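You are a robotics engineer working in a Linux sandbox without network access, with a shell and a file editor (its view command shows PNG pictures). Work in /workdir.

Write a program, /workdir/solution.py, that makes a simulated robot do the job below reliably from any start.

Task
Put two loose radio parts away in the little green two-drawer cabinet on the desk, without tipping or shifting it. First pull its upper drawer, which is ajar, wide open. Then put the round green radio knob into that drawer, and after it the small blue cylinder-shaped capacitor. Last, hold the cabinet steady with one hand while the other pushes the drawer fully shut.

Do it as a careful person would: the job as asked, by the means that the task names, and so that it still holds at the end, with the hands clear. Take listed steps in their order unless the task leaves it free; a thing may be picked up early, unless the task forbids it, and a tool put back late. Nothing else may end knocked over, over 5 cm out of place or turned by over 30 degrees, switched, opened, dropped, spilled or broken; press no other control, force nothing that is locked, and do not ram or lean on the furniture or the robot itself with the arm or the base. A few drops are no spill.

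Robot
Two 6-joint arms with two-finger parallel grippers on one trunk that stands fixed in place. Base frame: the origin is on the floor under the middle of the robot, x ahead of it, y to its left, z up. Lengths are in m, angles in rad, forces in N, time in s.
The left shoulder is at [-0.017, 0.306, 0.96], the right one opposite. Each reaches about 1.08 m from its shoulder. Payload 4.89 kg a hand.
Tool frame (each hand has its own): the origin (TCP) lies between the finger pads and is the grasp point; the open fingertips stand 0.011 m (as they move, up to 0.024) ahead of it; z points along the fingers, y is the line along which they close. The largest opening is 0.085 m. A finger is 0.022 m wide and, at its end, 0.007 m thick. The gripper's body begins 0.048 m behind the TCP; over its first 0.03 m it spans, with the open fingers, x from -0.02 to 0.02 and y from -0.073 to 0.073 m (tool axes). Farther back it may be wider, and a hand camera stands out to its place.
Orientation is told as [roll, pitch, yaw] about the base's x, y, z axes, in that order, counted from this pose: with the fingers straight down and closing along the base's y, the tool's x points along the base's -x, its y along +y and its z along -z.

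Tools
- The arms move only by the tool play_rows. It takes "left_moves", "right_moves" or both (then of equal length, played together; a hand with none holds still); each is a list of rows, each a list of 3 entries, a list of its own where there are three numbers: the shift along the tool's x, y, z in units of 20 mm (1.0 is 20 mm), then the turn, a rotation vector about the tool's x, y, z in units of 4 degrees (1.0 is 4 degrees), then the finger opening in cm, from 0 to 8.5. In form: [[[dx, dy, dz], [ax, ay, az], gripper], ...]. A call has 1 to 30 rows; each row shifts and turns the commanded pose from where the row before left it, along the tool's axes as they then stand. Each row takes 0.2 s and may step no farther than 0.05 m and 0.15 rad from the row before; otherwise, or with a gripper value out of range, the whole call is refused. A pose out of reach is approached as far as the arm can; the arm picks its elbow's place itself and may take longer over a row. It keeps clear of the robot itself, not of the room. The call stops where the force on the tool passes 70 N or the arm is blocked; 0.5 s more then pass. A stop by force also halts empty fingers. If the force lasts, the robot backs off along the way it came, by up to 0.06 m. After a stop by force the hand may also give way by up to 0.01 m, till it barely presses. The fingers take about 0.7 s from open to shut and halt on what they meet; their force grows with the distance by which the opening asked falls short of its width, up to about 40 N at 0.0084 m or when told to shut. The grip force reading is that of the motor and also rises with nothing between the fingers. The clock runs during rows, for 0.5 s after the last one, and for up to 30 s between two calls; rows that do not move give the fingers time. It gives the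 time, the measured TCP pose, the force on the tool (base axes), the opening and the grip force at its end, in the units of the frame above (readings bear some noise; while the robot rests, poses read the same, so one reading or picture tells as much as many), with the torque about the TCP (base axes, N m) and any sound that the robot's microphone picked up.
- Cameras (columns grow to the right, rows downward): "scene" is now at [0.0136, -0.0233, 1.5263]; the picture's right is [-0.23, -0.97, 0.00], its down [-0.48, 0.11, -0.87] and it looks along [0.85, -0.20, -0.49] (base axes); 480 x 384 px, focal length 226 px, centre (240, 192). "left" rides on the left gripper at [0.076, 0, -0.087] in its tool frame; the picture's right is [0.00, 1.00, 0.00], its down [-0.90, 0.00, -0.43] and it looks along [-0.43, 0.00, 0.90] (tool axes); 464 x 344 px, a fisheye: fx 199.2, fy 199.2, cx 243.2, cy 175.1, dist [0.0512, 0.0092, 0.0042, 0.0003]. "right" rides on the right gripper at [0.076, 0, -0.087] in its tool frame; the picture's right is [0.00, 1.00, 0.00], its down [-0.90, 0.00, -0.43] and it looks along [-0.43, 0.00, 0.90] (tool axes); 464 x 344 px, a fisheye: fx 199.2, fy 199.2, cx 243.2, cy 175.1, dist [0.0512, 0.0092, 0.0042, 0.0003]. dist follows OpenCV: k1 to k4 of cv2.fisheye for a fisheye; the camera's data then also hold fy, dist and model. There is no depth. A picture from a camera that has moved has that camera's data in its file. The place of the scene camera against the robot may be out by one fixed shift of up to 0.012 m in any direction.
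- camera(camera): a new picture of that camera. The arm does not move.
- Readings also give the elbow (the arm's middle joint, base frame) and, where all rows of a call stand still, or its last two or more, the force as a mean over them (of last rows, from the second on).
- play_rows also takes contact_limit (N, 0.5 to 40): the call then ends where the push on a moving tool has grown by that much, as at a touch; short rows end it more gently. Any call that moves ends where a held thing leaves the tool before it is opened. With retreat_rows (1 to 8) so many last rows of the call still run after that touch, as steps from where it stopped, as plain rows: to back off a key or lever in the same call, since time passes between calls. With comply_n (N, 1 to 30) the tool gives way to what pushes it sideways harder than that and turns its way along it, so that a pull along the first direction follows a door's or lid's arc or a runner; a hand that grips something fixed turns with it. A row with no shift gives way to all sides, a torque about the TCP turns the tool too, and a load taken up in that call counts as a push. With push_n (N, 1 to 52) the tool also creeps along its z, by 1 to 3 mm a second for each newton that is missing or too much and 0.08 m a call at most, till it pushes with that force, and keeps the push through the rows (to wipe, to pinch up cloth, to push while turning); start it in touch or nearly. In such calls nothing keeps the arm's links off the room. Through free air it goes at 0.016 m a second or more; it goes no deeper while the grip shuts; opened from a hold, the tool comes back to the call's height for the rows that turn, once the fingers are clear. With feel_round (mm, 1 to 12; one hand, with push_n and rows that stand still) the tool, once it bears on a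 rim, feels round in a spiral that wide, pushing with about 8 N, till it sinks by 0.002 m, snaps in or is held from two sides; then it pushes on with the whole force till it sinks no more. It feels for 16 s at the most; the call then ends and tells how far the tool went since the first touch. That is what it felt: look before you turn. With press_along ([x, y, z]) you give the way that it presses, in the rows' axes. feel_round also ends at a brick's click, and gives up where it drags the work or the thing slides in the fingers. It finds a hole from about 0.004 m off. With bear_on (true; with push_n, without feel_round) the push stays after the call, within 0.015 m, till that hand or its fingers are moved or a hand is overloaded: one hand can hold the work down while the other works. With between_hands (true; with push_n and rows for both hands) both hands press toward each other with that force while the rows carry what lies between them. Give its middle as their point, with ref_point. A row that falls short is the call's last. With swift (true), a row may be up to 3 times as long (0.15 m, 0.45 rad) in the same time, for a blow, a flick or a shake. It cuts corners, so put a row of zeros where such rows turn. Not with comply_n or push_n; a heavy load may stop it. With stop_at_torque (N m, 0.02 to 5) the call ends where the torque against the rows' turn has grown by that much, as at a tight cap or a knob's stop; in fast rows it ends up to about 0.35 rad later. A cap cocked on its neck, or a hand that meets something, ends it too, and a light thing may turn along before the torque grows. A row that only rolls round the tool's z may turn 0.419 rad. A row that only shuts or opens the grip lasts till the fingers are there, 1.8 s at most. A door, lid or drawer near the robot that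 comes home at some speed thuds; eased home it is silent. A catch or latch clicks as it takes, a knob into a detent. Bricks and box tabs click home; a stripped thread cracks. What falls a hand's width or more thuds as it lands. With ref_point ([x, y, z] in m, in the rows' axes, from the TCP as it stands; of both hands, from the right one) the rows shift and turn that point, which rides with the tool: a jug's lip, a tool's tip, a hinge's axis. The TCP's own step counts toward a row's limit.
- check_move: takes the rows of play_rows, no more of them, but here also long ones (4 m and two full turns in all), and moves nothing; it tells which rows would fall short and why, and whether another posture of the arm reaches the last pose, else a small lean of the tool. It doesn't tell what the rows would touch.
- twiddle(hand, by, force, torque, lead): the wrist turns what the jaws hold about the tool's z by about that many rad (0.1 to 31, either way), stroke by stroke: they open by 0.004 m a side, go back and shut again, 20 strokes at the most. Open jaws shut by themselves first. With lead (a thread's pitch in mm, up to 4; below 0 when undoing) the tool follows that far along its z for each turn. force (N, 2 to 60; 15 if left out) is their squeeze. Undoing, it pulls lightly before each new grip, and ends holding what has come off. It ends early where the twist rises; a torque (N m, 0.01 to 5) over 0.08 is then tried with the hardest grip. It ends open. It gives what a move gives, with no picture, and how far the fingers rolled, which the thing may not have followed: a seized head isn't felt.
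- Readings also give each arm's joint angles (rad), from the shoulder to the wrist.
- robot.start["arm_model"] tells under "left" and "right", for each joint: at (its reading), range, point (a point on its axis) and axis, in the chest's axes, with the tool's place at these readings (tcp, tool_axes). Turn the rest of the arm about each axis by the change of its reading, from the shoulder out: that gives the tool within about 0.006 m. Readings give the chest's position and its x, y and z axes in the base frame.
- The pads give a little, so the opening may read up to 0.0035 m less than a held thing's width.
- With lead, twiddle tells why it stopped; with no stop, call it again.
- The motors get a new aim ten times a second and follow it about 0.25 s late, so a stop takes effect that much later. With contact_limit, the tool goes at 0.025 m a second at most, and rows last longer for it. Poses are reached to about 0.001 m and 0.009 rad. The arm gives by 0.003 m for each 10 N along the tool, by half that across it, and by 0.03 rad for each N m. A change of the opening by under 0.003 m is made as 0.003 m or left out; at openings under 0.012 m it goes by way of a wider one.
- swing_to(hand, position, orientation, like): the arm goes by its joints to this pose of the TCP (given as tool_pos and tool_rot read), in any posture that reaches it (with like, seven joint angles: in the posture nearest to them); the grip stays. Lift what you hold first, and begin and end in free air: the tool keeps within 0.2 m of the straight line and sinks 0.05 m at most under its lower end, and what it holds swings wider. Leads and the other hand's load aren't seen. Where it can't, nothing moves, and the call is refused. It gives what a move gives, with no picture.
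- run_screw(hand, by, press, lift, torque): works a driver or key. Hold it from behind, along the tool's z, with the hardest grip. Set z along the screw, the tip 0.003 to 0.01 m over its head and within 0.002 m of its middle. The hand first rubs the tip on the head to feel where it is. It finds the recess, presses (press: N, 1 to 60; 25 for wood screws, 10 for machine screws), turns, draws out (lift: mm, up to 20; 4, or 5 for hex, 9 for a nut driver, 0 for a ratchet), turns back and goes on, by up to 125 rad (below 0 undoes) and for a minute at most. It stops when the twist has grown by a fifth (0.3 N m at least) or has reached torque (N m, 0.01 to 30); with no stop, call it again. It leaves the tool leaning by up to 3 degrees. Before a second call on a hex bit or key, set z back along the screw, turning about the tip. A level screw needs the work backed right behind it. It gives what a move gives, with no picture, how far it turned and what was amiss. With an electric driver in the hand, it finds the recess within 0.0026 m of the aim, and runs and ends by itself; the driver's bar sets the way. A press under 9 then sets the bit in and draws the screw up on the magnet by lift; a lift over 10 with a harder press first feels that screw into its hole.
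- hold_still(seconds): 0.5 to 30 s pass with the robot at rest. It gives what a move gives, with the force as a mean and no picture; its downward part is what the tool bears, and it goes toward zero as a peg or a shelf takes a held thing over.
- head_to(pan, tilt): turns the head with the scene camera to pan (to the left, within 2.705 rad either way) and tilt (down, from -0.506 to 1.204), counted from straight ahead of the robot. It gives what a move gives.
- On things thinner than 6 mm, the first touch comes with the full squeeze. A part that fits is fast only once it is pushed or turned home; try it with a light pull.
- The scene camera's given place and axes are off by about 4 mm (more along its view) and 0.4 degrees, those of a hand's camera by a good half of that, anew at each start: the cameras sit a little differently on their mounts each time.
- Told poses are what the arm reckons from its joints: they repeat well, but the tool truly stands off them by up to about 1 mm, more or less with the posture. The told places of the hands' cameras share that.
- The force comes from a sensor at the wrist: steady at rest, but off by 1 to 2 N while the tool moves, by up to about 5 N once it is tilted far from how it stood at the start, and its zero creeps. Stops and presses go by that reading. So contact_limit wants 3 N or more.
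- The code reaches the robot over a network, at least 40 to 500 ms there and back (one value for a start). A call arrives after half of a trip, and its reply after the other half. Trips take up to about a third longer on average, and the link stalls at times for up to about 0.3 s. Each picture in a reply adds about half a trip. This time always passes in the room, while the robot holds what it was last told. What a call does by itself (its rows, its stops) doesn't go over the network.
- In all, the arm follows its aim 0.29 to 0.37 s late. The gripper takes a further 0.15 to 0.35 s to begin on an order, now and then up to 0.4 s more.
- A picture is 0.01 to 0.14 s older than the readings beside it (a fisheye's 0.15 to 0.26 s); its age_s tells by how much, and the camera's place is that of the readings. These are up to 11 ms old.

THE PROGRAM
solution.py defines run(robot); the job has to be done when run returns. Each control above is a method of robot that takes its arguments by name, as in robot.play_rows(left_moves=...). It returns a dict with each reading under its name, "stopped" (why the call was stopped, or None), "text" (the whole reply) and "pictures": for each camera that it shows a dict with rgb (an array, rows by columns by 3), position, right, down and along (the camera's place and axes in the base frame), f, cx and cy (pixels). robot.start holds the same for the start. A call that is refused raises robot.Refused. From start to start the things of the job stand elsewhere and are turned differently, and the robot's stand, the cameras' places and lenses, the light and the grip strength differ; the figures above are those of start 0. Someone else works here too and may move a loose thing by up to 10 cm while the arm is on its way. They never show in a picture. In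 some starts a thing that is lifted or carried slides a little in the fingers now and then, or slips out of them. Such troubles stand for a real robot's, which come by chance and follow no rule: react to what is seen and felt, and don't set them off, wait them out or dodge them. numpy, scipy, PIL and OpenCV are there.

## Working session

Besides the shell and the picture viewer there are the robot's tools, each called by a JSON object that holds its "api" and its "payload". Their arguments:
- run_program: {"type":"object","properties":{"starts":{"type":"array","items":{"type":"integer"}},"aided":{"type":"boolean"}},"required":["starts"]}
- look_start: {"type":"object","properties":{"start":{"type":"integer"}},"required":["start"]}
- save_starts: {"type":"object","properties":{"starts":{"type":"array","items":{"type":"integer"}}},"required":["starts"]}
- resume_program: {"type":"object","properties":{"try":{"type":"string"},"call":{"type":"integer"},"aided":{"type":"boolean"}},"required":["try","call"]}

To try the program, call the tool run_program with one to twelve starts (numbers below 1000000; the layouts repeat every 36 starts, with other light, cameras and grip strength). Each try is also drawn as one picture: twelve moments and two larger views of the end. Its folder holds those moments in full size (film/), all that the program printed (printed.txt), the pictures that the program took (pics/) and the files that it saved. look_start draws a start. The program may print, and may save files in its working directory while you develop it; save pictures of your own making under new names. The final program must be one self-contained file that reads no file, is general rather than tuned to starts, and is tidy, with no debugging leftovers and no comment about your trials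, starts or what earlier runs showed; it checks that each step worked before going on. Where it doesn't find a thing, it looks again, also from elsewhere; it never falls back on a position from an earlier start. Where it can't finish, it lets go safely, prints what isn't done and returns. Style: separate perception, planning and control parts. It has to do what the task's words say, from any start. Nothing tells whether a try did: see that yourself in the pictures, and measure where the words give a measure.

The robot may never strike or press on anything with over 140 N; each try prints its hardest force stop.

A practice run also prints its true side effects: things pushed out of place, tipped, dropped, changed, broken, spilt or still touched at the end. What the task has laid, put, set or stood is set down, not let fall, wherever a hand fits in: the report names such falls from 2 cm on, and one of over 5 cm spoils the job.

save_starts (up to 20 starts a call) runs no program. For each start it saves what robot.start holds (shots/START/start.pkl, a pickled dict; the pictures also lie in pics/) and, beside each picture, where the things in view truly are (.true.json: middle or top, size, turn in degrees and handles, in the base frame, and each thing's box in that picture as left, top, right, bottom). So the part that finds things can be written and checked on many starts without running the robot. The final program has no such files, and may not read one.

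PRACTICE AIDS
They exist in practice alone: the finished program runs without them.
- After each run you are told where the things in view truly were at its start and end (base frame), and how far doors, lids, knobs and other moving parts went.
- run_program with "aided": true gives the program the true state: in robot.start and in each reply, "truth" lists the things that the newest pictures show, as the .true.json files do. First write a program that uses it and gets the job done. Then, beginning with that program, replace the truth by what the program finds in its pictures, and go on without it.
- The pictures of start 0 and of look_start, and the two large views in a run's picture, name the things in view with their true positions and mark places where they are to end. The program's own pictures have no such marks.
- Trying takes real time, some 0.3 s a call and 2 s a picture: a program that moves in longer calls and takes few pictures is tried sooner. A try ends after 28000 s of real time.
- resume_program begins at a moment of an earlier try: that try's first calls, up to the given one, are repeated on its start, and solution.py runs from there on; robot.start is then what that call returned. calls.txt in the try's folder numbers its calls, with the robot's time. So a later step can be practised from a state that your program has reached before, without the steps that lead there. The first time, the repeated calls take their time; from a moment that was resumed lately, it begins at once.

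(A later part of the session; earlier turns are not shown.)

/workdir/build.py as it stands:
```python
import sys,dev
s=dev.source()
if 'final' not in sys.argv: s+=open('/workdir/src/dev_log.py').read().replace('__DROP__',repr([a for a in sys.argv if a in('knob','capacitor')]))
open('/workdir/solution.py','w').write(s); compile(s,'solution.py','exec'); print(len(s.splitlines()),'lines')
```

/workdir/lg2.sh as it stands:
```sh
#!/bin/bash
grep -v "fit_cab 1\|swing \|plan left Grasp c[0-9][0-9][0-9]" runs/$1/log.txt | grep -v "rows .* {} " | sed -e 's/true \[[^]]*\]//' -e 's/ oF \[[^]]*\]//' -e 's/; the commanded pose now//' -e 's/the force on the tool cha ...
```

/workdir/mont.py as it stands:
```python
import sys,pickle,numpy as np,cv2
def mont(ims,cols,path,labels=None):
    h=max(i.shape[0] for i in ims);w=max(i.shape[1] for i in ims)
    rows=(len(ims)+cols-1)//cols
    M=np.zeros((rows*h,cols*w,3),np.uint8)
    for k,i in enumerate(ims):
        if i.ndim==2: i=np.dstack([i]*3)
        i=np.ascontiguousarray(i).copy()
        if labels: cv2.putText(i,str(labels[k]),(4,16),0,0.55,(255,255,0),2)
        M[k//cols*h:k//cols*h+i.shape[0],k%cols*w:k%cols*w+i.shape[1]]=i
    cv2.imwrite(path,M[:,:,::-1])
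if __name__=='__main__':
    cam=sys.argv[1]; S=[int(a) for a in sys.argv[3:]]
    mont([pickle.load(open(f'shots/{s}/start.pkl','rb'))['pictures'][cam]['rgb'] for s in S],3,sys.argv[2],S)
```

```bash
cd /workdir; cat src/5_job.py
```

```text
# ======================================================================================
# The job
# ======================================================================================

ATTEMPTS = 8
WIDE_OPEN, SHUT = TRAVEL - 0.012, 0.004


def survey(body, rng):
    """Find the desk and, roughly, the cabinet; look around with the head if the first pictures don't show them."""
    views = [body.view(camera, picture) for camera, picture in body.robot.start["pictures"].items()]
    for pan in (0.0, -0.6, 0.6, -1.2, 1.2, None):
        desk = find_desk(views, rng)
        place = spot_cabinet(views, desk) if desk else None
        if place is not None:
            return World(desk, Cabinet(*place[:2], 0.0, AJAR))
        if pan is not None:
            body.turn_head(pan, 0.6)
            views.append(body.view("scene"))
    raise Trouble("the desk or the cabinet is nowhere to be seen")


class Job:
    """The steps of the task. Each checks its result and raises Trouble if it is to be tried again."""

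    def __init__(self, robot):
        self.rng, self.body = np.random.default_rng(0), Body(robot)
        self.world = survey(self.body, self.rng)
        self.planner = Planner(self.body.arms, self.world, self.rng)
        self.pilot = Pilot(self.body, self.planner)
        self.scout = self.hands_by_nearness(self.world.cabinet.origin)[0]
        self.drawer_unchecked, self.falls = False, []

    def hands_by_nearness(self, point):
        return sorted(HANDS, key=lambda hand: np.linalg.norm(point - self.body.arms[hand].base))

    def loose(self):
        held = [part.kind for part in self.body.held.values() if part]
        return [kind for kind in KINDS if kind not in self.world.stored and kind not in held]

    # ---- looking ----

    def look(self, hands, motion):
        for hand in hands:
            plan = self.pilot.plan(hand, motion)
            if plan:
                self.pilot.begin(plan)
                return self.body.view(hand)
        raise Trouble("no hand can look there")

    def measure_cabinet(self, spins=(-0.8, 0.8), mount_spread=KNOWN_MOUNT):
        """Look at the cabinet from above with the hand turned in several ways, and fit it to all those views."""
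        world, views = self.world, []
        for spin in spins * 4:
            view = self.look([self.scout], Look(world.cabinet.middle, spin))
            found, agreement = locate_cabinet(view, world.cabinet, mount_spread, self.rng)
            if agreement < 0.55:
                continue
            views = [*views, view] if found.offset_from(world.cabinet) < 0.025 else [view]
            world.move_cabinet(found)
            if len(views) >= len(spins):
                found, mount, agreement = fit_cabinet(views[-len(spins):], found, mount_spread)
                if agreement > 0.62:
                    world.move_cabinet(found)
                    self.body.mounts[self.scout] += mount
                    self.drawer_unchecked = False
                    views = [view.remounted(mount) for view in views]
                    for view in views:
                        world.note(view, self.loose())
                    return views
        raise Trouble("the cabinet cannot be made out")

    def confirm_cabinet(self, hand):
        """Check from where the hand is that the cabinet still stands where it was measured; else measure it anew."""
        before, view = self.world.cabinet, self.body.view(hand)
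        start = before if hand == self.scout else settle_cabinet(view, before, self.rng)
        found, _, agreement = fit_cabinet([view], start)
        if agreement > 0.6 and found.slid(before.slide).offset_from(before) < (0.006 if hand == self.scout else 0.015):
            return True
        self.measure_cabinet()
        if self.world.cabinet.offset_from(before) > 0.004:
            raise Trouble("the cabinet has been moved")
        return False

    def approach(self, *plans):
        """Bring the hands to where their plans at the cabinet begin, and make sure that it has not moved meanwhile."""
        self.pilot.begin(*plans)
        if not self.confirm_cabinet(plans[-1].hand):
            self.pilot.begin(*plans)

    def sight(self, kind, place):
        """Look at a place, from two sides if need be. Gives whether the part is there."""
        world, view = self.world, None
        for _ in range(2):
            world.forget(kind)
            view = self.look(self.hands_by_nearness(place), Look(place, earlier=view))
            world.note(view, self.loose())
            if kind in world.parts and np.linalg.norm(world.parts[kind].centre - place) < 0.04:
                world.last_known[kind] = world.parts[kind].centre
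                if world.refit(kind, view, world.last_known[kind], self.rng) > kind.least_overlap:
                    return True
                world.forget(kind)
            if world.trust.get(kind, 0) > 0.6:
                break
        return False

    def search_on(self, kind):
        """Look at the nearest place that has not been seen yet; when there is none, begin anew."""
        world = self.world
        places = world.unseen_places(kind)
        if not len(places):
            world.lookalikes[kind] = np.zeros((0, 3))
            world.lose(kind)
            self.measure_cabinet()
            return
        place = places[np.linalg.norm((places - world.last_known[kind])[:, :2], axis=1).argmin()]
        world.unseen[kind] &= np.linalg.norm(world.places - place, axis=1) > 0.035
        world.note(self.look(self.hands_by_nearness(place), Look(place)), self.loose())

    def find(self, kind):
        """Look at where a part was seen, and search for it if it is not there."""
        world = self.world
        for _ in range(20):
            if kind not in world.parts:
                self.search_on(kind)
            elif self.sight(kind, world.parts[kind].centre):
                return
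        raise Trouble(f"the {kind.name} is nowhere to be seen")

    def inspect(self, plan):
        """Take a last, close look at the part that a plan is about to touch. Gives the plan adapted to it."""
        world, expected, view = self.world, plan.motion.part, self.body.view(plan.hand)
        kind = expected.kind
        spots = [place for _, place in spot_parts(view, kind, world.desk, world.cabinet)
                 if np.linalg.norm(place - expected.centre) < 0.02]
        if spots:
            if world.refit(kind, view, spots[0], self.rng) < kind.least_overlap:
                world.lookalikes[kind] = np.r_[world.lookalikes[kind], spots[:1]]
                world.lose(kind)
                raise Trouble(f"that is not the {kind.name}")
        elif world.in_sight(view, expected.centre[None], 0.003)[0]:
            world.lose(kind)
            world.note(view, self.loose())
            raise Trouble(f"the {kind.name} is no longer where it was")
        part = plan.motion.part = world.parts[kind]
        plan = self.planner.adapt(plan, self.body.balls(OTHER[plan.hand]))
        closing = self.body.pose(plan.hand).axes[:, 1]
        was_askew, askew = (finding.lying * abs(finding.axis @ closing) for finding in (expected, part))
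        if isinstance(plan.motion, Grasp) and askew > was_askew + 0.3 or plan.margin < plan.motion.least_margin / 2:
            raise Trouble(f"the {kind.name} has to be taken another way")
        world.handle(kind)
        return plan

    # ---- the drawer ----

    def hold_cabinet(self, hold):
        _, over, touch = self.pilot.path(hold)
        self.pilot.reach(hold.hand, over)
        free = self.body.force(hold.hand)
        if not self.pilot.advance(hold.hand, touch.moved(-0.006 * UP), 0.001, TOUCH):
            raise Trouble("the holding hand did not meet the cabinet")
        self.body.bear_down(hold.hand)
        if (self.body.force(hold.hand) - free)[2] < HOLD_FORCE / 3:
            raise Trouble("the holding hand does not bear on the cabinet")

    def ready_pair(self, pair):
        """Bring both hands over their places and have the holding one bear down on the cabinet."""
        hold, work = pair
        self.approach(*sorted(pair, key=lambda plan: plan.hand == self.scout))
        self.hold_cabinet(hold)
        if not self.confirm_cabinet(work.hand):
            self.pilot.begin(*pair)
            self.hold_cabinet(hold)

    def release_pair(self, pair, slide):
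        self.world.move_cabinet(self.world.cabinet.slid(slide))
        for plan in pair[::-1]:
            self.pilot.back_out(plan.hand)
        self.measure_cabinet()

    def pull_drawer(self):
        """Pull the drawer wide open, with the other hand steadying the cabinet if it can reach."""
        pilot, cabinet = self.pilot, self.world.cabinet
        plans = self.planner.plan_pair([Pull()], -0.025)
        if plans:
            self.ready_pair(plans)
        else:
            plans = (pilot.plan(self.scout, Pull()),)
            if plans[0] is None:
                raise Trouble("no hand can get behind the drawer's front")
            self.approach(*plans)
        hand = plans[-1].hand
        above, hook, pulled, free, away = pilot.path(plans[-1])
        self.drawer_unchecked = True
        pilot.reach(hand, between(hook, above, 0.7))
        pilot.reach(hand, hook)
        self.body.line(hand, pulled, 0.003, rest=2, contact_limit=22)
        short = (pulled.point - self.body.pose(hand).point) @ cabinet.outward
        pilot.ways_out[hand] = [pose.moved(-short * cabinet.outward) for pose in (away, free)]
        self.release_pair(plans, max(TRAVEL - 0.003 - short, cabinet.slide))
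        if self.world.cabinet.slide < WIDE_OPEN:
            raise Trouble("the drawer is not wide open yet")

    def push_drawer(self, slide):
        """Push the drawer in to this slide while the other hand holds the cabinet. Gives whether it came home."""
        pilot, body, cabinet = self.pilot, self.body, self.world.cabinet
        pair = self.planner.plan_pair([Push(opening, slide) for opening in Touch.OPENINGS], 0.025)
        if pair is None:
            raise Trouble("the hands cannot hold the cabinet and push its drawer at once")
        self.ready_pair(pair)
        hand = pair[1].hand
        _, before, home, free, away = pilot.path(pair[1])
        self.drawer_unchecked = True
        pilot.reach(hand, before)
        stopped = body.line(hand, home.moved(0.005 * cabinet.outward), 0.004, rest=2, contact_limit=22)
        if not stopped and slide == 0:
            stopped = body.line(hand, home.moved(-0.011 * cabinet.outward), 0.0005, rest=2, contact_limit=4.5)
        short = (body.pose(hand).point - home.point) @ cabinet.outward
        pilot.ways_out[hand] = [pose.moved(max(short, 0) * cabinet.outward) for pose in (away, free)]
        self.release_pair(pair, np.clip(slide + short, 0, max(cabinet.slide, 0)))
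        return bool(stopped) and short < 0.004

    # ---- the parts ----

    def plan_grasps(self, kind, slide):
        """A grasp for each hand that can take the part with the drawer this far out, the best first."""
        part = self.world.parts[kind]
        openings = [2 * part.radius + 0.012] if self.world.in_drawer(kind) else Grasp.OPENINGS
        with self.world.supposing(slide):
            plans = [self.pilot.plan(hand, *(Grasp(part, opening) for opening in openings)) for hand in HANDS]
        return sorted(filter(None, plans), key=lambda plan: plan.cost + 1.5 * (plan.hand != self.scout))

    def plan_drag(self, kind, slide):
        """A plan to draw a part nearer with the drawer this far out, or None."""
        part = self.world.parts[kind]
        hand = self.hands_by_nearness(part.centre)[0]
        postures = (False, True) if hand == "right" else (False,)  # only the right arm has room to turn over
        drags = [Drag(opening, part, self.body.arms[hand], over) for over in postures for opening in Touch.OPENINGS]
        with self.world.supposing(slide):
            return self.pilot.plan(hand, *drags)

    def plan_last_part(self):
        """Looking ahead: the best way for either hand to stand the capacitor in the open drawer, or None."""
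        motion = SetDown(Part(CAPACITOR, 0.02 * UP, -UP), CAPACITOR.grip_width)
        with self.world.supposing(max(self.world.cabinet.slide, WIDE_OPEN)):
            plans = [self.pilot.plan(hand, motion) for hand in HANDS]
        return min(filter(None, plans), key=lambda plan: plan.cost, default=None)

    def plan_stowing(self, hand, held):
        """A plan to set a held part down in the drawer; the knob leaves room for the capacitor."""
        last = self.plan_last_part() if held.kind is KNOB else None
        reserved = last and last.motion.room(self.pilot.path(last)[1])
        return self.pilot.plan(hand, SetDown(held, self.body.width(hand), reserved=reserved))

    def leads_to_drawer(self, grasp):
        held = grasp.motion.held_part(self.pilot.path(grasp)[-1])
        return self.pilot.plan(grasp.hand, SetDown(held, held.kind.grip_width)) is not None

    def draw_near(self, plan):
        """Set a fingertip on a part and slide it over the desk."""
        pilot, body, hand = self.pilot, self.body, plan.hand
        pilot.begin(plan)
        for pose in pilot.path(plan)[1:3]:
            pilot.reach(hand, pose)
        plan = self.inspect(plan)
        path, (touch, course) = pilot.path(plan), plan.motion.course(plan.choice)
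        pilot.reach(hand, path[3])
        if not pilot.advance(hand, course(0, -0.011), 0.001, TOUCH):
            raise Trouble(f"the fingertip missed the {plan.motion.part.kind.name}")
        rise, stages = (body.pose(hand).point - touch.point)[2] - DRAG_DEPTH, np.linspace(0, 1, MOST_ROWS)
        body.play(hand, [course(stage, rise) for stage in stages], contact_limit=25)
        reached = min(stages, key=lambda stage: body.miss(hand, course(stage, rise)))
        pilot.ways_out[hand] = [course(reached, height) for height in Drag.RISES[::-1]]
        self.world.put(plan.motion.part._replace(centre=plan.motion.trail(path)[-1]), 0.5)
        pilot.back_out(hand)

    def fetch(self, kind):
        """Find a part, and draw it nearer over the desk while no hand can take it. Gives the grasps, the best first."""
        for drags_left in (3, 2, 1, 0):
            self.find(kind)
            slide = self.world.cabinet.slide
            plans = self.plan_grasps(kind, slide)
            drag = drags_left and not plans and not self.world.in_drawer(kind) and self.plan_drag(kind, slide)
            if not drag:
                return plans
            self.draw_near(drag)

    def pick_up(self, plan):
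        pilot, hand = self.pilot, plan.hand
        pilot.begin(plan)
        _, clear, near, _ = pilot.path(plan)
        pilot.reach(hand, clear)
        pilot.reach(hand, near)
        plan = self.inspect(plan)
        _, _, near, take = pilot.path(plan)
        pilot.reach(hand, between(take, near, 0.7))
        if pilot.advance(hand, take, 0.003):
            if self.body.miss(hand, take) > 0.012:
                raise Trouble("the fingers met something on the way down")
            self.body.line(hand, self.body.pose(hand).moved(0.004 * UP))
        self.body.grip(hand, 0.0, 8)
        self.body.held[hand] = plan.motion.held_part(self.body.pose(hand))
        self.world.lose(plan.motion.part.kind)
        pilot.check_hold(hand)
        pilot.back_out(hand)

    def set_down(self, plan):
        """Lower the held part until it touches, and let go. Gives where it then is."""
        pilot, body, hand = self.pilot, self.body, plan.hand
        above, down, _ = pilot.path(plan)
        body.trim(hand, above)
        touched = (pilot.advance(hand, between(down, above, 0.011 / (above.point - down.point)[2]), 0.004)
                   or pilot.advance(hand, down.moved(-0.011 * UP), 0.0008, TOUCH))
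        if not touched or body.miss(hand, down) > 0.016:
            self.measure_cabinet()
            raise Trouble("the part did not touch down where it should")
        held, pose, body.held[hand] = body.held[hand], body.pose(hand), None
        body.grip(hand, body.width(hand) + RELEASE, 6)
        pilot.back_out(hand)
        return Part(held.kind, pose.carry(held.centre[None])[0], pose.turn(held.axis))

    def set_aside(self, hand):
        """Put the held part on a free place of the desk, handy for the hand that best reaches into the drawer."""
        held, last = self.body.held[hand], self.plan_last_part()
        places = self.world.free_places(held.kind)
        far = np.maximum(np.linalg.norm(places - self.body.arms[last.hand if last else self.scout].base, axis=1), 0.8)
        moved = np.linalg.norm(places - self.world.last_known[held.kind], axis=1)
        for place in places[np.argsort(3 * far + moved)][:24:3]:
            plan = self.pilot.plan(hand, SetDown(held, self.body.width(hand), place))
            if plan:
                self.pilot.begin(plan)
                return self.world.put(self.set_down(plan))
        raise Trouble(f"there is no free place for the {held.kind.name}")

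    def clear_the_way(self):
        """Before the drawer comes out, move such parts aside as could hardly be taken afterwards."""
        def later(kind):
            return min((plan.cost for plan in self.plan_grasps(kind, TRAVEL)), default=np.inf)

        for kind in self.loose():
            if kind not in self.world.parts or later(kind) > 3:
                plans = self.fetch(kind)
                if plans and later(kind) > max(3, plans[0].cost + 2):
                    self.pick_up(plans[0])
                    self.set_aside(plans[0].hand)

    # ---- the steps ----

    def study_cabinet(self):
        views = self.measure_cabinet((-1.9, 0.0, 1.9), LOOSE_MOUNT)
        self.world.desk = align_desk(views, self.world.desk, self.world.cabinet, self.rng)

    def check_drawer(self):
        if self.drawer_unchecked:
            self.measure_cabinet()

    def open_drawer(self):
        self.check_drawer()
        if self.world.cabinet.slide < WIDE_OPEN:
            self.let_go()
            self.clear_the_way()
            self.pull_drawer()

    def put_away(self, kind):
        world = self.world
        self.open_drawer()
        if kind in self.loose():
            plans = self.fetch(kind)
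            if world.in_drawer(kind):  # it has fallen in; if a hand fits, try once to set it down properly
                self.falls.append(kind)
                if not plans or self.falls.count(kind) > 1:
                    return world.stored.add(kind)
            if not plans:
                if self.plan_grasps(kind, AJAR) or self.plan_drag(kind, AJAR):
                    self.push_drawer(AJAR)
                raise Trouble(f"the {kind.name} cannot be taken with the drawer open")
            self.pick_up(next(filter(self.leads_to_drawer, plans[:-1]), plans[-1]))
        hand = next(hand for hand in HANDS if self.body.held[hand])
        plan = self.plan_stowing(hand, self.body.held[hand])
        if plan is None:
            self.set_aside(hand)
            raise Trouble(f"the {kind.name} has to be taken anew to get into the drawer")
        self.approach(plan)
        felt = self.set_down(plan)
        if not self.sight(kind, felt.centre) and world.trust.get(kind, 0) < 0.6:
            world.put(felt)
        if not world.in_drawer(kind):
            raise Trouble(f"the {kind.name} is not in the drawer")
        world.stored.add(kind)

    def shut_drawer(self):
        self.check_drawer()
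        if not self.push_drawer(0.0) or self.world.cabinet.slide > SHUT:
            raise Trouble("the drawer is not fully shut yet")

    def let_go(self):
        for hand in HANDS:
            if self.body.held[hand]:
                self.set_aside(hand)

    def withdraw(self):
        for hand in self.rng.permutation(HANDS):
            self.pilot.rest(str(hand))

    def attempt(self, step):
        """Try a step until it works, backing the hands out after each trouble. Gives whether it did."""
        for _ in range(ATTEMPTS):
            try:
                for hand in HANDS:
                    self.pilot.back_out(hand)
                step()
                return True
            except Trouble as trouble:
                print(f"Trying again: {trouble}.")
        return False


def run(robot):
    try:
        job = Job(robot)
    except Trouble as trouble:
        print(f"Nothing is done: {trouble}.")
        return
    steps = {"measure the cabinet": job.study_cabinet,
             "open the drawer": job.open_drawer,
             "put the knob in": lambda: job.put_away(KNOB),
             "put the capacitor in": lambda: job.put_away(CAPACITOR),
             "shut the drawer": job.shut_drawer}
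    ending = {"set down what is held": job.let_go, "take the hands clear": job.withdraw}
    left = list(dropwhile(lambda name: job.attempt(steps[name]), steps))
    left += [name for name, step in ending.items() if not job.attempt(step)]
    print("Not done: " + ", ".join(left) + "." if left else "Both parts are in the drawer, and it is shut.")
    for kind in set(job.falls):
        print(f"Not as asked: the {kind.name} slipped and fell into the drawer.")
```

```bash
cd /workdir; cat src/4_*.py
```

```text
# ======================================================================================
# Control
# ======================================================================================

ROW_SHIFT, ROW_TURN, MOST_ROWS = 0.02, np.radians(4), 30
BUMP = 6.0             # a push on the hand that ends a move near things
TOUCH = 3.5            # a push that counts as having touched, in slow moves
HOLD_FORCE = 22.0
DRAG_DEPTH = 0.0045    # how far a dragging fingertip is sent past its first touch; the arm's give makes the force


def turn_between(a, b):
    return Rotation.from_matrix(a.axes.T @ b.axes).as_rotvec()


class Body:
    """The robot: its latest readings, what it holds, its cameras, and the moves of one hand at a time."""

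    def __init__(self, robot):
        self.robot, self.reading = robot, robot.start
        chest = np.array(robot.start["chest position"])
        self.arms = {hand: Arm(robot.start["arm_model"][hand], chest) for hand in HANDS}
        self.orders, self.held = dict.fromkeys(HANDS, FULLY_OPEN), dict.fromkeys(HANDS)
        self.mounts = {camera: np.zeros(6) for camera in (*HANDS, "scene")}

    def pose(self, hand):
        turn = Rotation.from_euler("xyz", self.reading[f"{hand}_tool_rot"]).as_matrix()
        return Pose(np.array(self.reading[f"{hand}_tool_pos"]), turn * [-1, 1, -1])

    def joints(self, hand):
        return np.delete(self.reading[f"{hand}_joint angles"], 2)

    def width(self, hand):
        return round(float(np.clip(self.reading[f"{hand}_width"], 0, FULLY_OPEN)), 3)

    def force(self, hand):
        return np.array(self.reading.get(f"{hand}_mean force", self.reading[f"{hand}_force"]))

    def balls(self, hand, rough=True):
        """The arm and what it holds, as balls."""
        balls, held = self.arms[hand].balls(self.joints(hand), self.width(hand), rough), self.held[hand]
        return join_balls([balls, (self.pose(hand).carry(held.centre[None]), [held.bulk + 0.004])]) if held else balls

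    def view(self, camera, picture=None):
        picture = picture or self.robot.camera(camera=camera)["pictures"][camera]
        balls = join_balls([self.balls(hand, rough=False) for hand in HANDS])
        return View(picture, balls).remounted(self.mounts[camera])

    def turn_head(self, pan, tilt):
        self.reading = self.robot.head_to(pan=pan, tilt=tilt)

    def swing(self, hand, joints):
        """Go by the joints, which may change the arm's posture."""
        pose, _ = self.arms[hand].forward(joints)
        orientation = Rotation.from_matrix(pose.axes * [-1, 1, -1]).as_euler("xyz")
        try:
            self.reading = self.robot.swing_to(hand=hand, position=pose.point.tolist(),
                                               orientation=orientation.tolist(), like=np.insert(joints, 2, 0).tolist())
        except self.robot.Refused as refusal:
            raise Trouble(f"a swing was refused: {refusal}") from None
        if arm_travel(self.joints(hand), joints) > 0.1:
            raise Trouble(f"the {hand} arm did not swing as it should")

    def play(self, hand, poses, rest=0, **options):
        """Go through these poses, one row each, then rest for some rows. Gives why it stopped, or None."""
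        poses = [self.pose(hand), *poses]
        poses += poses[-1:] * rest
        rows = [[((b.point - a.point) @ a.axes / ROW_SHIFT).tolist(), (turn_between(a, b) / ROW_TURN).tolist(),
                 100 * self.orders[hand]] for a, b in zip(poses, poses[1:])]
        for first in range(0, len(rows), MOST_ROWS):
            try:
                self.reading = self.robot.play_rows(**{f"{hand}_moves": rows[first:first + MOST_ROWS]}, **options)
            except self.robot.Refused as refusal:
                raise Trouble(f"a move was refused: {refusal}") from None
            if self.reading["stopped"]:
                return self.reading["stopped"]
        return None

    def follow(self, hand, poses):
        """Go along a finely sampled path in free air, speeding up and slowing down gently."""
        steps = [max(np.linalg.norm(b.point - a.point) / 0.035, np.linalg.norm(turn_between(a, b)) / 0.11)
                 for a, b in zip(poses, poses[1:])]
        done = np.cumsum([0, *steps])
        pace = np.minimum(np.bartlett(int(done[-1]) + 6)[1:-1] * (done[-1] + 5) / 6, 1)
        marks = np.searchsorted(done, np.cumsum(pace) / pace.sum() * done[-1]).clip(0, len(poses) - 1)
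        return self.play(hand, [poses[mark] for mark in marks], rest=2)

    def line(self, hand, goal, step=0.02, **options):
        """Go straight to a pose, by about this much in a row."""
        start = self.pose(hand)
        shift, turn = goal.point - start.point, turn_between(start, goal)
        count = int(max(np.linalg.norm(shift) / step, np.linalg.norm(turn) / 0.1)) + 1
        poses = [Pose(start.point + share * shift, start.axes @ Rotation.from_rotvec(share * turn).as_matrix())
                 for share in np.linspace(0, 1, count + 1)[1:]]
        return self.play(hand, poses, **options)

    def miss(self, hand, goal):
        return np.linalg.norm(goal.point - self.pose(hand).point)

    def trim(self, hand, goal):
        """Take out what is left of an error, and check that the hand is there."""
        if self.miss(hand, goal) > 0.001:
            self.line(hand, goal, rest=2, contact_limit=BUMP)
        if self.miss(hand, goal) > 0.004:
            raise Trouble(f"the {hand} hand did not get to its place")

    def grip(self, hand, opening, rest=5):
        self.orders[hand] = opening
        self.play(hand, [], rest)

    def bear_down(self, hand):
        """Press straight down, and go on doing so until this hand next moves."""
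        self.play(hand, [], 10, push_n=HOLD_FORCE, press_along=(-UP @ self.pose(hand).axes).tolist(), bear_on=True)


class Pilot:
    """Takes the hands along planned ways, and remembers how to get them out again."""

    def __init__(self, body, planner):
        self.body, self.planner = body, planner
        self.rests = {hand: body.joints(hand) for hand in HANDS}
        self.ways_out = {hand: [] for hand in HANDS}

    def plan(self, hand, *motions):
        """A plan for this hand with the other one at rest; None if there is no room for it."""
        other = self.body.arms[OTHER[hand]].balls(self.rests[OTHER[hand]], FULLY_OPEN, rough=True)
        plan = self.planner.plan_any(hand, motions, other)
        return plan if plan.margin >= plan.motion.least_margin else None

    def path(self, plan):
        return plan.motion.path(plan.choice, self.planner.world)

    def check_hold(self, hand):
        if self.body.held[hand] and not 0.008 < self.body.width(hand) < 0.034:
            kind, self.body.held[hand] = self.body.held[hand].kind, None
            self.planner.world.lose(kind)
            self.planner.world.last_known[kind] = self.body.pose(hand).point
            raise Trouble(f"the {kind.name} is not in the fingers")

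    def travel(self, hand, joints, opening=FULLY_OPEN):
        """Go to these joint angles above the cabinet's top; an empty hand takes the opening on the way."""
        body, over = self.body, self.body.arms[hand].is_over(joints)
        self.back_out(hand)
        if over != body.arms[hand].is_over(body.joints(hand)):
            self.turn_over(hand, over)
        if not body.held[hand]:
            body.orders[hand] = opening
        if np.abs(joints - body.joints(hand)).max() < 0.01:
            return body.grip(hand, body.orders[hand])
        carry = Carry(body.width(hand), body.held[hand])
        poses = self.planner.route(hand, body.joints(hand), joints, carry, body.balls(OTHER[hand]))
        if poses is None:
            raise Trouble(f"there is no clear way for the {hand} arm")
        stopped = body.follow(hand, poses)
        if stopped:
            body.grip(hand, body.orders[hand])
        self.check_hold(hand)
        if stopped or body.miss(hand, poses[-1]) > 0.01:
            raise Trouble(f"the {hand} arm was stopped on its way: {stopped}")

    def turn_over(self, hand, over):
        """Swing the arm over or back, high up and to its own side. Only short swings keep to the way that is meant."""
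        first, *others = respace(Arm.TURNING_OVER, 30)[::1 if over else -1]
        self.travel(hand, first, self.body.orders[hand])
        for joints in others:
            self.body.swing(hand, joints)

    def rest(self, hand):
        if np.abs(self.rests[hand] - self.body.joints(hand)).max() > 0.05:
            self.travel(hand, self.rests[hand])

    def begin(self, *plans):
        """Go to where the plans begin, one hand after the other; the second hand makes way first."""
        self.rest(OTHER[plans[0].hand])
        for plan in plans:
            joints, _ = self.body.arms[plan.hand].inverse(self.path(plan)[0], plan.motion.over)
            self.travel(plan.hand, joints, plan.motion.opening)

    def advance(self, hand, goal, step=0.02, limit=BUMP):
        """Go straight on among things until the goal or a touch. Gives whether something was touched."""
        self.ways_out[hand].append(self.body.pose(hand))
        stopped = self.body.line(hand, goal, step, rest=2, contact_limit=limit)
        if stopped and self.body.held[hand]:
            self.body.grip(hand, 0.0)
        self.check_hold(hand)
        return bool(stopped)

    def reach(self, hand, goal):
        """Go straight to a goal that should be free."""
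        if self.advance(hand, goal):
            raise Trouble(f"the {hand} hand met something on its way in")
        self.body.trim(hand, goal)

    def back_out(self, hand):
        """Go back up the way the hand came."""
        while self.ways_out[hand]:
            goal = self.ways_out[hand].pop()
            if self.body.line(hand, goal, 0.012):
                self.body.grip(hand, self.body.orders[hand])
                self.body.line(hand, goal, 0.012, contact_limit=2 * BUMP)
        self.check_hold(hand)
```

```bash
cd /workdir; grep -n "" runs/034_start73/log.txt | awk '/222.8 picture/{p=1} p' | head -50 | cut -c1-330
```

```text
(no output)
```

View /workdir/runs/034_start73/film.png

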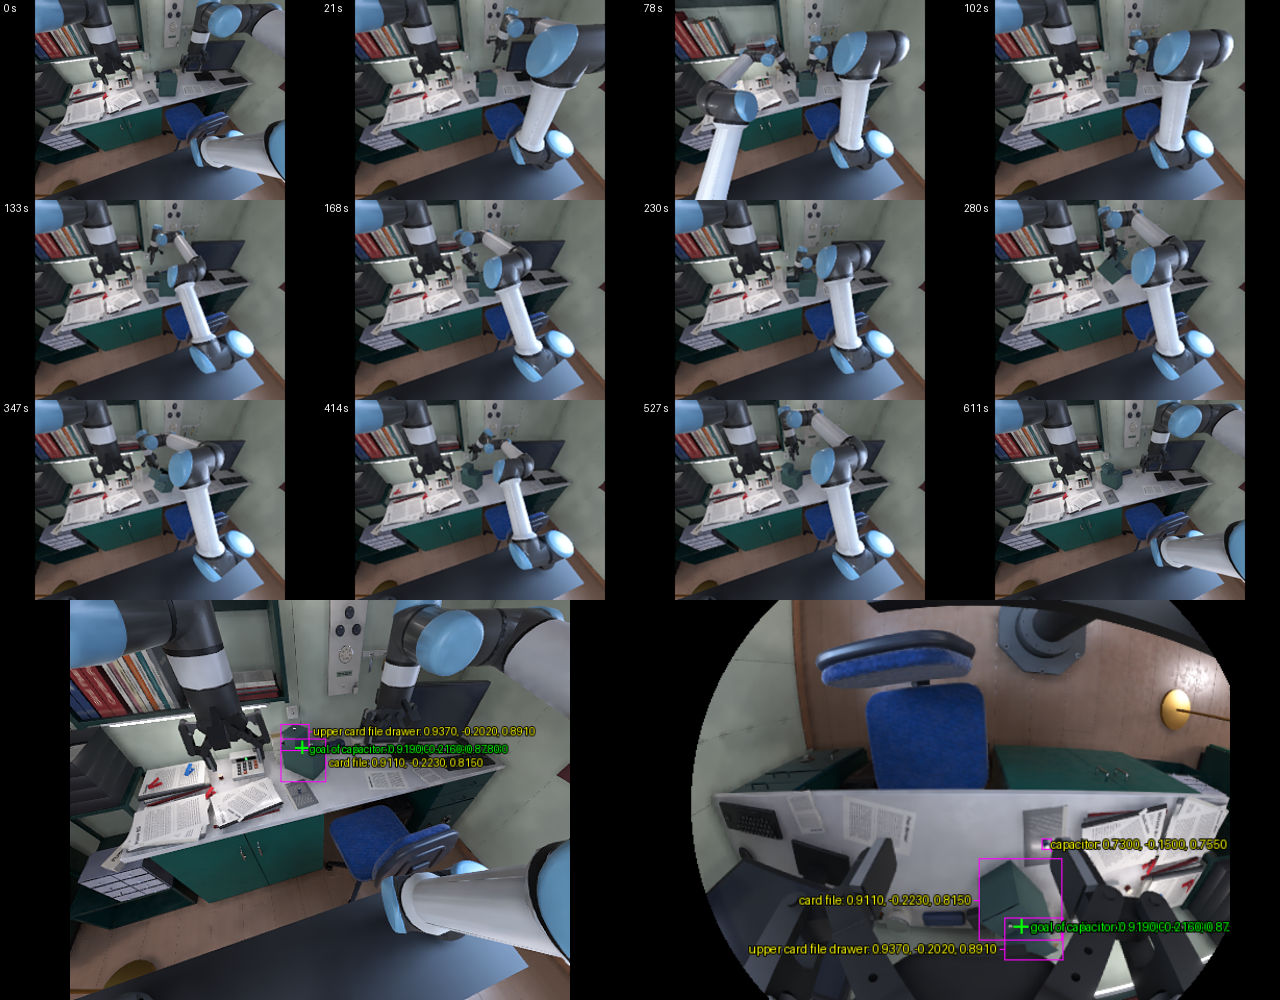

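```bash
cd /workdir; grep -n "" runs/034_start73/log.txt | awk '/222\.8/{p=1} p' | head -40 | cut -c1-300
```

```text
135: 222.8 >> inspect (real 492)
136: 222.8   picture 12 right
137: 222.8    fit_part 2 0.64 knob [ 0.8026 -0.2273  0.8583] [ 0.5174 -0.8014 -0.3   ] err [ 0.6 -2.3  1.3] tilt 105
138: 222.8    fit_part 1 0.66 knob [ 0.7999 -0.2259  0.8583] [-0.9539 -0.     -0.3   ] err [-2.1 -0.9  1.3] tilt 105
139: 222.8    put 1.00 knob [ 0.7999 -0.2259  0.8583] [-0.9539 -0.     -0.3   ] err [-2.1 -0.9  1.3] tilt 105
140: 222.8    adapt right Grasp c3.8 m0.43 [-1.825 -0.034  0.248  0.     0.     0.989  0.054]
141: 222.8      rows right 3 {'contact_limit': 6.0} [0.7984, -0.2377, 0.9126] F [0.85, 0.09, 0.4] oF [0.5, -0.2, -0.1] w 0.0404  
142: 225.8      rows right 14 {'contact_limit': 6.0} [0.7997, -0.2288, 0.8791] F [1.11, 0.69, -0.2] oF [0.6, -0.1, 0.2] w 0.0404  
143: 229.5      rows right 8 {} [0.8003, -0.2288, 0.8798] F [3.3, -0.4, 0.44] oF [0.2, -0.5, 0.0] w 0.02  
144: 236.8      rows right 3 {} [0.7974, -0.2374, 0.9096] F [0.2, -2.1, -8.1] oF [0.5, -0.4, 0.0] w 0.02  
145: 238.3      rows right 2 {} [0.7999, -0.2379, 0.9288] F [-0.9, -2.1, -7.1] oF [0.3, -0.5, -0.1] w 0.0196  
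146: 239.6      rows right 1 {} [0.799, -0.2369, 0.9314] F [-1.4, -1.5, -6.6] oF [0.6, -0.5, 0.1] w 0.0196  
147: 240.9      rows right 6 {} [0.8, -0.2386, 0.9954] F [-0.2, -1.3, -7.0] oF [0.2, -0.4, -0.1] w 0.0196  
148: 243.0    plan right SetDown c0.2 m1.58 [-2.372 -0.053 -0.055  0.13   0.     0.978]
149: 243.0    plan left SetDown c0.5 m1.18 [-2.348  0.156 -0.192  0.139 -0.016  0.881]
150: 243.0    plan right SetDown c3.6 m1.06 [-0.7   -0.223  0.241  0.109 -0.005  0.035]
151: 243.0      rows right 28 {} [0.7676, -0.2234, 1.0007] F [0.75, 0.02, -5.95] oF [-0.2, -0.3, -0.2] w 0.02  
152: 253.1 >> confirm_cabinet (real 568)
153: 253.1   picture 13 right
154: 253.1    fit_cab 1 0.22 err [ 146.7   28.  -132.7   -5.7] true [ 0.852  -0.244  -2.6812  0.116 ]
155: 253.1 >> measure_cabinet (real 569)
156: 253.1    plan right Look c0.0 m2.76 [ 0.96  -0.05   0.215  0.28 ]
157: 253.1      rows right 9 {} [0.767, -0.2357, 1.1142] F [-0.52, 0.07, -14.23] oF [-0.3, -0.1, 0.1] w 0.0204  
158: 257.8   picture 14 right
159: 257.8    fit_cab 1 0.29 err [ 163.8  -11.2 -161.3    2. ] true [ 0.835  -0.207  -2.1567  0.116 ]
160: 257.8    fit_cab 1 0.29 err [ 167.9  -10.1 -171.9    2. ] true [ 0.835  -0.207  -2.1567  0.116 ]
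161: 257.8    fit_cab 1 -0.41 err [ 13.  174.6 -26.5   2. ] true [ 0.835  -0.207  -2.1567  0.116 ]
162: 257.8    fit_cab 1 -0.42 err [114.6  94.5 149.3  -8.4] true [ 0.835  -0.207  -2.1567  0.116 ]
163: 257.8    fit_cab 1 -0.37 err [  93.6  137.1  178.5 -116.1] true [ 0.835  -0.207  -2.1567  0.116 ]
164: 257.8    fit_cab 1 -0.27 err [  93.4  131.4   -1.5 -118. ] true [ 0.835  -0.207  -2.1567  0.116 ]
165: 257.8    fit_cab 1 -0.39 err [ 93.5 134.5 178.5 -88.2] true [ 0.835  -0.207  -2.1567  0.116 ]
166: 257.8    fit_cab 1 -0.39 err [ 64.3 134.4  -3.1 -89.2] true [ 0.835  -0.207  -2.1567  0.116 ]
167: 257.8    fit_cab 1 -0.39 err [ 93.5 134.5 178.5 -61.8] true [ 0.835  -0.207  -2.1567  0.116 ]
168: 257.8    fit_cab 1 -0.36 err [ 36.8 124.3  -2.9 -62.1] true [ 0.835  -0.207  -2.1567  0.116 ]
169: 257.8    fit_cab 1 0.13 err [ 92.8 109.  178.3 -28.7] true [ 0.835  -0.207  -2.1567  0.116 ]
170: 257.8    fit_cab 1 -0.37 err [ 14.1 127.2  -4.9 -38.5] true [ 0.835  -0.207  -2.1567  0.116 ]
171: 257.8    fit_cab 1 -0.43 err [ 33.7 167.9 -31.8   2. ] true [ 0.835  -0.207  -2.1567  0.116 ]
172: 257.8    fit_cab 1 -0.42 err [104.4  88.4 143.5  -1.3] true [ 0.835  -0.207  -2.1567  0.116 ]
173: 257.8    plan right Look c0.0 m4.28 [-0.926  0.002  0.245  0.28 ]
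174: 257.8      rows right 23 {} [0.7795, -0.3241, 1.1123] F [0.76, -0.3, -13.27] oF [0.3, -0.1, 0.2] w 0.02  
```

```bash
cd /workdir; for s in 39 44 85; do echo == $s; cat runs/034_start$s/printed.txt; ./lg2.sh 034_start$s | awk '/FORCED DROP/{p=1} p' | grep -E "FORCED|>> (pick_up|set_down|push_drawer)|!!|Grasp" | cut -c1-200; done
```

```text
== 39
Trying again: the knob is not in the fingers.
Trying again: the knob is not in the fingers.
Trying again: the capacitor is not in the fingers.
Both parts are in the drawer, and it is shut.
Not as asked: the knob slipped and fell into the drawer.
Not as asked: the capacitor slipped and fell into the drawer.
pictures 29 real 1011 s
 215.8 FORCED DROP knob
 220.9 >> set_down (real 510)
 227.7 !! set_down the knob is not in the fingers
 241.5 plan right Grasp c92.6 m-2.61 [-2.137 -0.058 0.344 0.008 0. 0.638 0.218]
 248.0 plan right Grasp c0.1 m2.05 [ 0.517 0. 0.146 0. -0. 0.996 0.059]
 248.0 plan left Grasp c0.2 m2.98 [-1.266 -0. -0.108 -0. 0. 0.412 0.097]
 248.0 >> pick_up (real 571)
 263.9 adapt right Grasp c0.1 m2.06 [ 0.409 -0. 0.15 0. -0. 0.998 0.06 ]
 289.8 FORCED DROP capacitor
 294.8 >> set_down (real 667)
 302.8 !! set_down the capacitor is not in the fingers
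 317.4 plan right Grasp c7.4 m0.68 [-2.726 -0.113 0.3 -0. 0. 1. 0.088]
 317.4 >> pick_up (real 721)
 339.4 adapt right Grasp c7.4 m0.64 [-2.725 -0.107 0.293 0. 0. 0.984 0.088]
 364.5 >> set_down (real 816)
 385.9 >> push_drawer (real 862)
== 44
Trying again: the knob is not in the fingers.
Trying again: the capacitor is not in the fingers.
Both parts are in the drawer, and it is shut.
Not as asked: the knob slipped and fell into the drawer.
Not as asked: the capacitor slipped and fell into the drawer.
pictures 25 real 931 s
 165.4 FORCED DROP knob
 171.0 >> set_down (real 372)
 177.9 !! set_down the knob is not in the fingers
 191.2 plan right Grasp c2.0 m0.99 [-2.498 0.128 0.273 0. 0. 0.947 0.183]
 191.2 plan left Grasp c5.2 m0.55 [-0.78 0.187 -0.303 0.004 0. 0.962 0.105]
 191.2 >> pick_up (real 423)
 217.7 adapt right Grasp c3.1 m0.59 [-2.519 0.121 0.229 0. 0. 0.934 0.18 ]
 243.3 >> set_down (real 521)
 274.6 plan right Grasp c0.2 m2.24 [-1.274 0. -0.283 -0. -0. 0.644 0.101]
 274.6 plan left Grasp c0.1 m2.36 [-1.267 0. -0.29 0. -0. 0.899 0.05 ]
 274.6 >> pick_up (real 588)
 292.5 adapt right Grasp c0.2 m2.33 [-1.35 0. -0.281 0. -0. 0.662 0.102]
 321.4 FORCED DROP capacitor
 326.9 >> set_down (real 690)
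 333.4 !! set_down the capacitor is not in the fingers
 346.1 plan right Grasp c31.0 m-0.16 [ 0.811 -0.2 0.161 -0.005 0. 0.997 0.071]
 346.1 plan left Grasp c38.1 m0.32 [-0.741 -0.125 -0.36 -0.008 0. 0.996 0.074]
 346.1 >> push_drawer (real 746)
== 85
Trying again: the knob is not in the fingers.
Trying again: the capacitor is no longer where it was.
Trying again: the capacitor is not in the fingers.
Both parts are in the drawer, and it is shut.
Not as asked: the capacitor slipped and fell into the drawer.
Not as asked: the knob slipped and fell into the drawer.
pictures 24 real 1011 s
 224.6 FORCED DROP knob
 230.0 >> set_down (real 551)
 238.3 !! set_down the knob is not in the fingers
 249.6 plan right Grasp c18.1 m-0.24 [ 2.55 0.047 0.185 -0. 0. 0.965 0.144]
 249.6 plan left Grasp c18.7 m-0.24 [-0.59 -0.048 -0.139 -0. 0. 1. 0.131]
 270.7 plan right Grasp c0.1 m2.83 [-2.072 -0. -0.098 0. 0. 0.579 0.075]
 270.7 plan left Grasp c0.1 m2.59 [1.923 0. 0.295 0. 0. 0.997 0.051]
 270.7 >> pick_up (real 644)
 289.6 !! inspect the capacitor is no longer where it was
 289.6 !! pick_up the capacitor is no longer where it was
 301.3 plan right Grasp c0.3 m1.62 [-2.192 0. -0.119 -0. -0. 0.26 0.13 ]
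 301.3 plan left Grasp c0.1 m2.62 [-1.113 -0. -0.237 -0. 0. 0.952 0.126]
 301.3 >> pick_up (real 702)
 320.6 adapt right Grasp c0.3 m1.91 [-2.123 0. -0.081 -0. 0. 0.271 0.13 ]
 342.2 FORCED DROP capacitor
 347.5 >> set_down (real 794)
 354.1 !! set_down the capacitor is not in the fingers
 365.3 plan right Grasp c42.9 m-0.82 [-0.189 0.117 -0.272 -0.008 0. 0.96 0.155]
 365.3 plan left Grasp c44.4 m-0.86 [ 2.898 -0.055 0.393 0.008 0. 0.981 0.132]
 365.3 >> push_drawer (real 847)
```

```bash
cd /workdir; python t_mm.py 034_start73 12 13 14 15; ls -la v | tail -3; cat t_mm.py
```

```text
-rw-r--r--  1 agent agent 1696768 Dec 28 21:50 b.png
-rw-r--r--  1 agent agent     889 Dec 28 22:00 p1.txt
-rw-r--r--  1 agent agent     912 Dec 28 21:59 p2.txt
import sys,cv2,glob
from mont import mont
d=glob.glob(f'runs/{sys.argv[1]}*/pics')[0]
fs=[glob.glob(f'{d}/{int(n):03d}_*.png')[0] for n in sys.argv[2:]]
mont([cv2.imread(f)[...,::-1] for f in fs],3,'v/a.png',[f.split('/')[-1] for f in fs])Traceback (most recent call last):
  File "/workdir/t_mm.py", line 4, in <module>
    fs=[glob.glob(f'{d}/{int(n):03d}_*.png')[0] for n in sys.argv[2:]]
        ~~~~~~~~~~~~~~~~~~~~~~~~~~~~~~~~~~~~^^^
IndexError: list index out of range
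```

```bash
cd /workdir; ls runs/034_start73/pics | head -40; cat t_pics.py; grep -n -B3 -A22 "FORCED" src/dev_log.py build.py | head -90
```

```text
000_left.json
000_left.png
000_right.json
000_right.png
000_scene.json
000_scene.png
003_right.json
003_right.png
006_right.json
006_right.png
009_right.json
009_right.png
015_right.json
015_right.png
020_left.json
020_left.png
035_right.json
035_right.png
038_right.json
038_right.png
041_right.json
041_right.png
047_right.json
047_right.png
058_right.json
058_right.png
066_right.json
066_right.png
068_right.json
068_right.png
073_right.json
073_right.png
084_right.json
084_right.png
087_right.json
087_right.png
089_right.json
089_right.png
092_right.json
092_right.png
import sys,pickle,cv2,numpy as np
sh=pickle.load(open(f'runs/{sys.argv[1]}/shots.pkl','rb'))
ims=[cv2.putText(cv2.resize(np.array(sh[int(i)]['pic']['rgb'],np.uint8),(464,344)),i,(5,25),0,0.8,(255,255,0),2) for i in sys.argv[2:]]
while len(ims)%3: ims.append(ims[0]*0)
cv2.imwrite('v/a.png',np.vstack([np.hstack(ims[i:i+3]) for i in range(0,len(ims),3)])[...,::-1])
src/dev_log.py-69-def _drop(self, plan):
src/dev_log.py-70-    k = plan.motion.held.kind.name
src/dev_log.py-71-    if plan.motion.place is None and k in _DROP:
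src/dev_log.py:72:        _DROP.discard(k); _log("FORCED DROP", k)
src/dev_log.py-73-        self.body.grip(plan.hand, 0.045); self.body.grip(plan.hand, 0.0)
src/dev_log.py-74-    return _sd(self, plan)
src/dev_log.py-75-Job.set_down = _drop
src/dev_log.py-76-_run = run
src/dev_log.py-77-def run(robot):
src/dev_log.py-78-    try: _run(_Robot(robot))
src/dev_log.py-79-    except (Exception, _Late): _log(_tb.format_exc()); print(_tb.format_exc()[-600:])
src/dev_log.py-80-    finally: _pk.dump(_SHOTS, open("shots.pkl", "wb")); print("pictures", len(_SHOTS), "real %.0f s" % (_tm.time() - _t0))
src/dev_log.py-81-ATTEMPTS = 5
```

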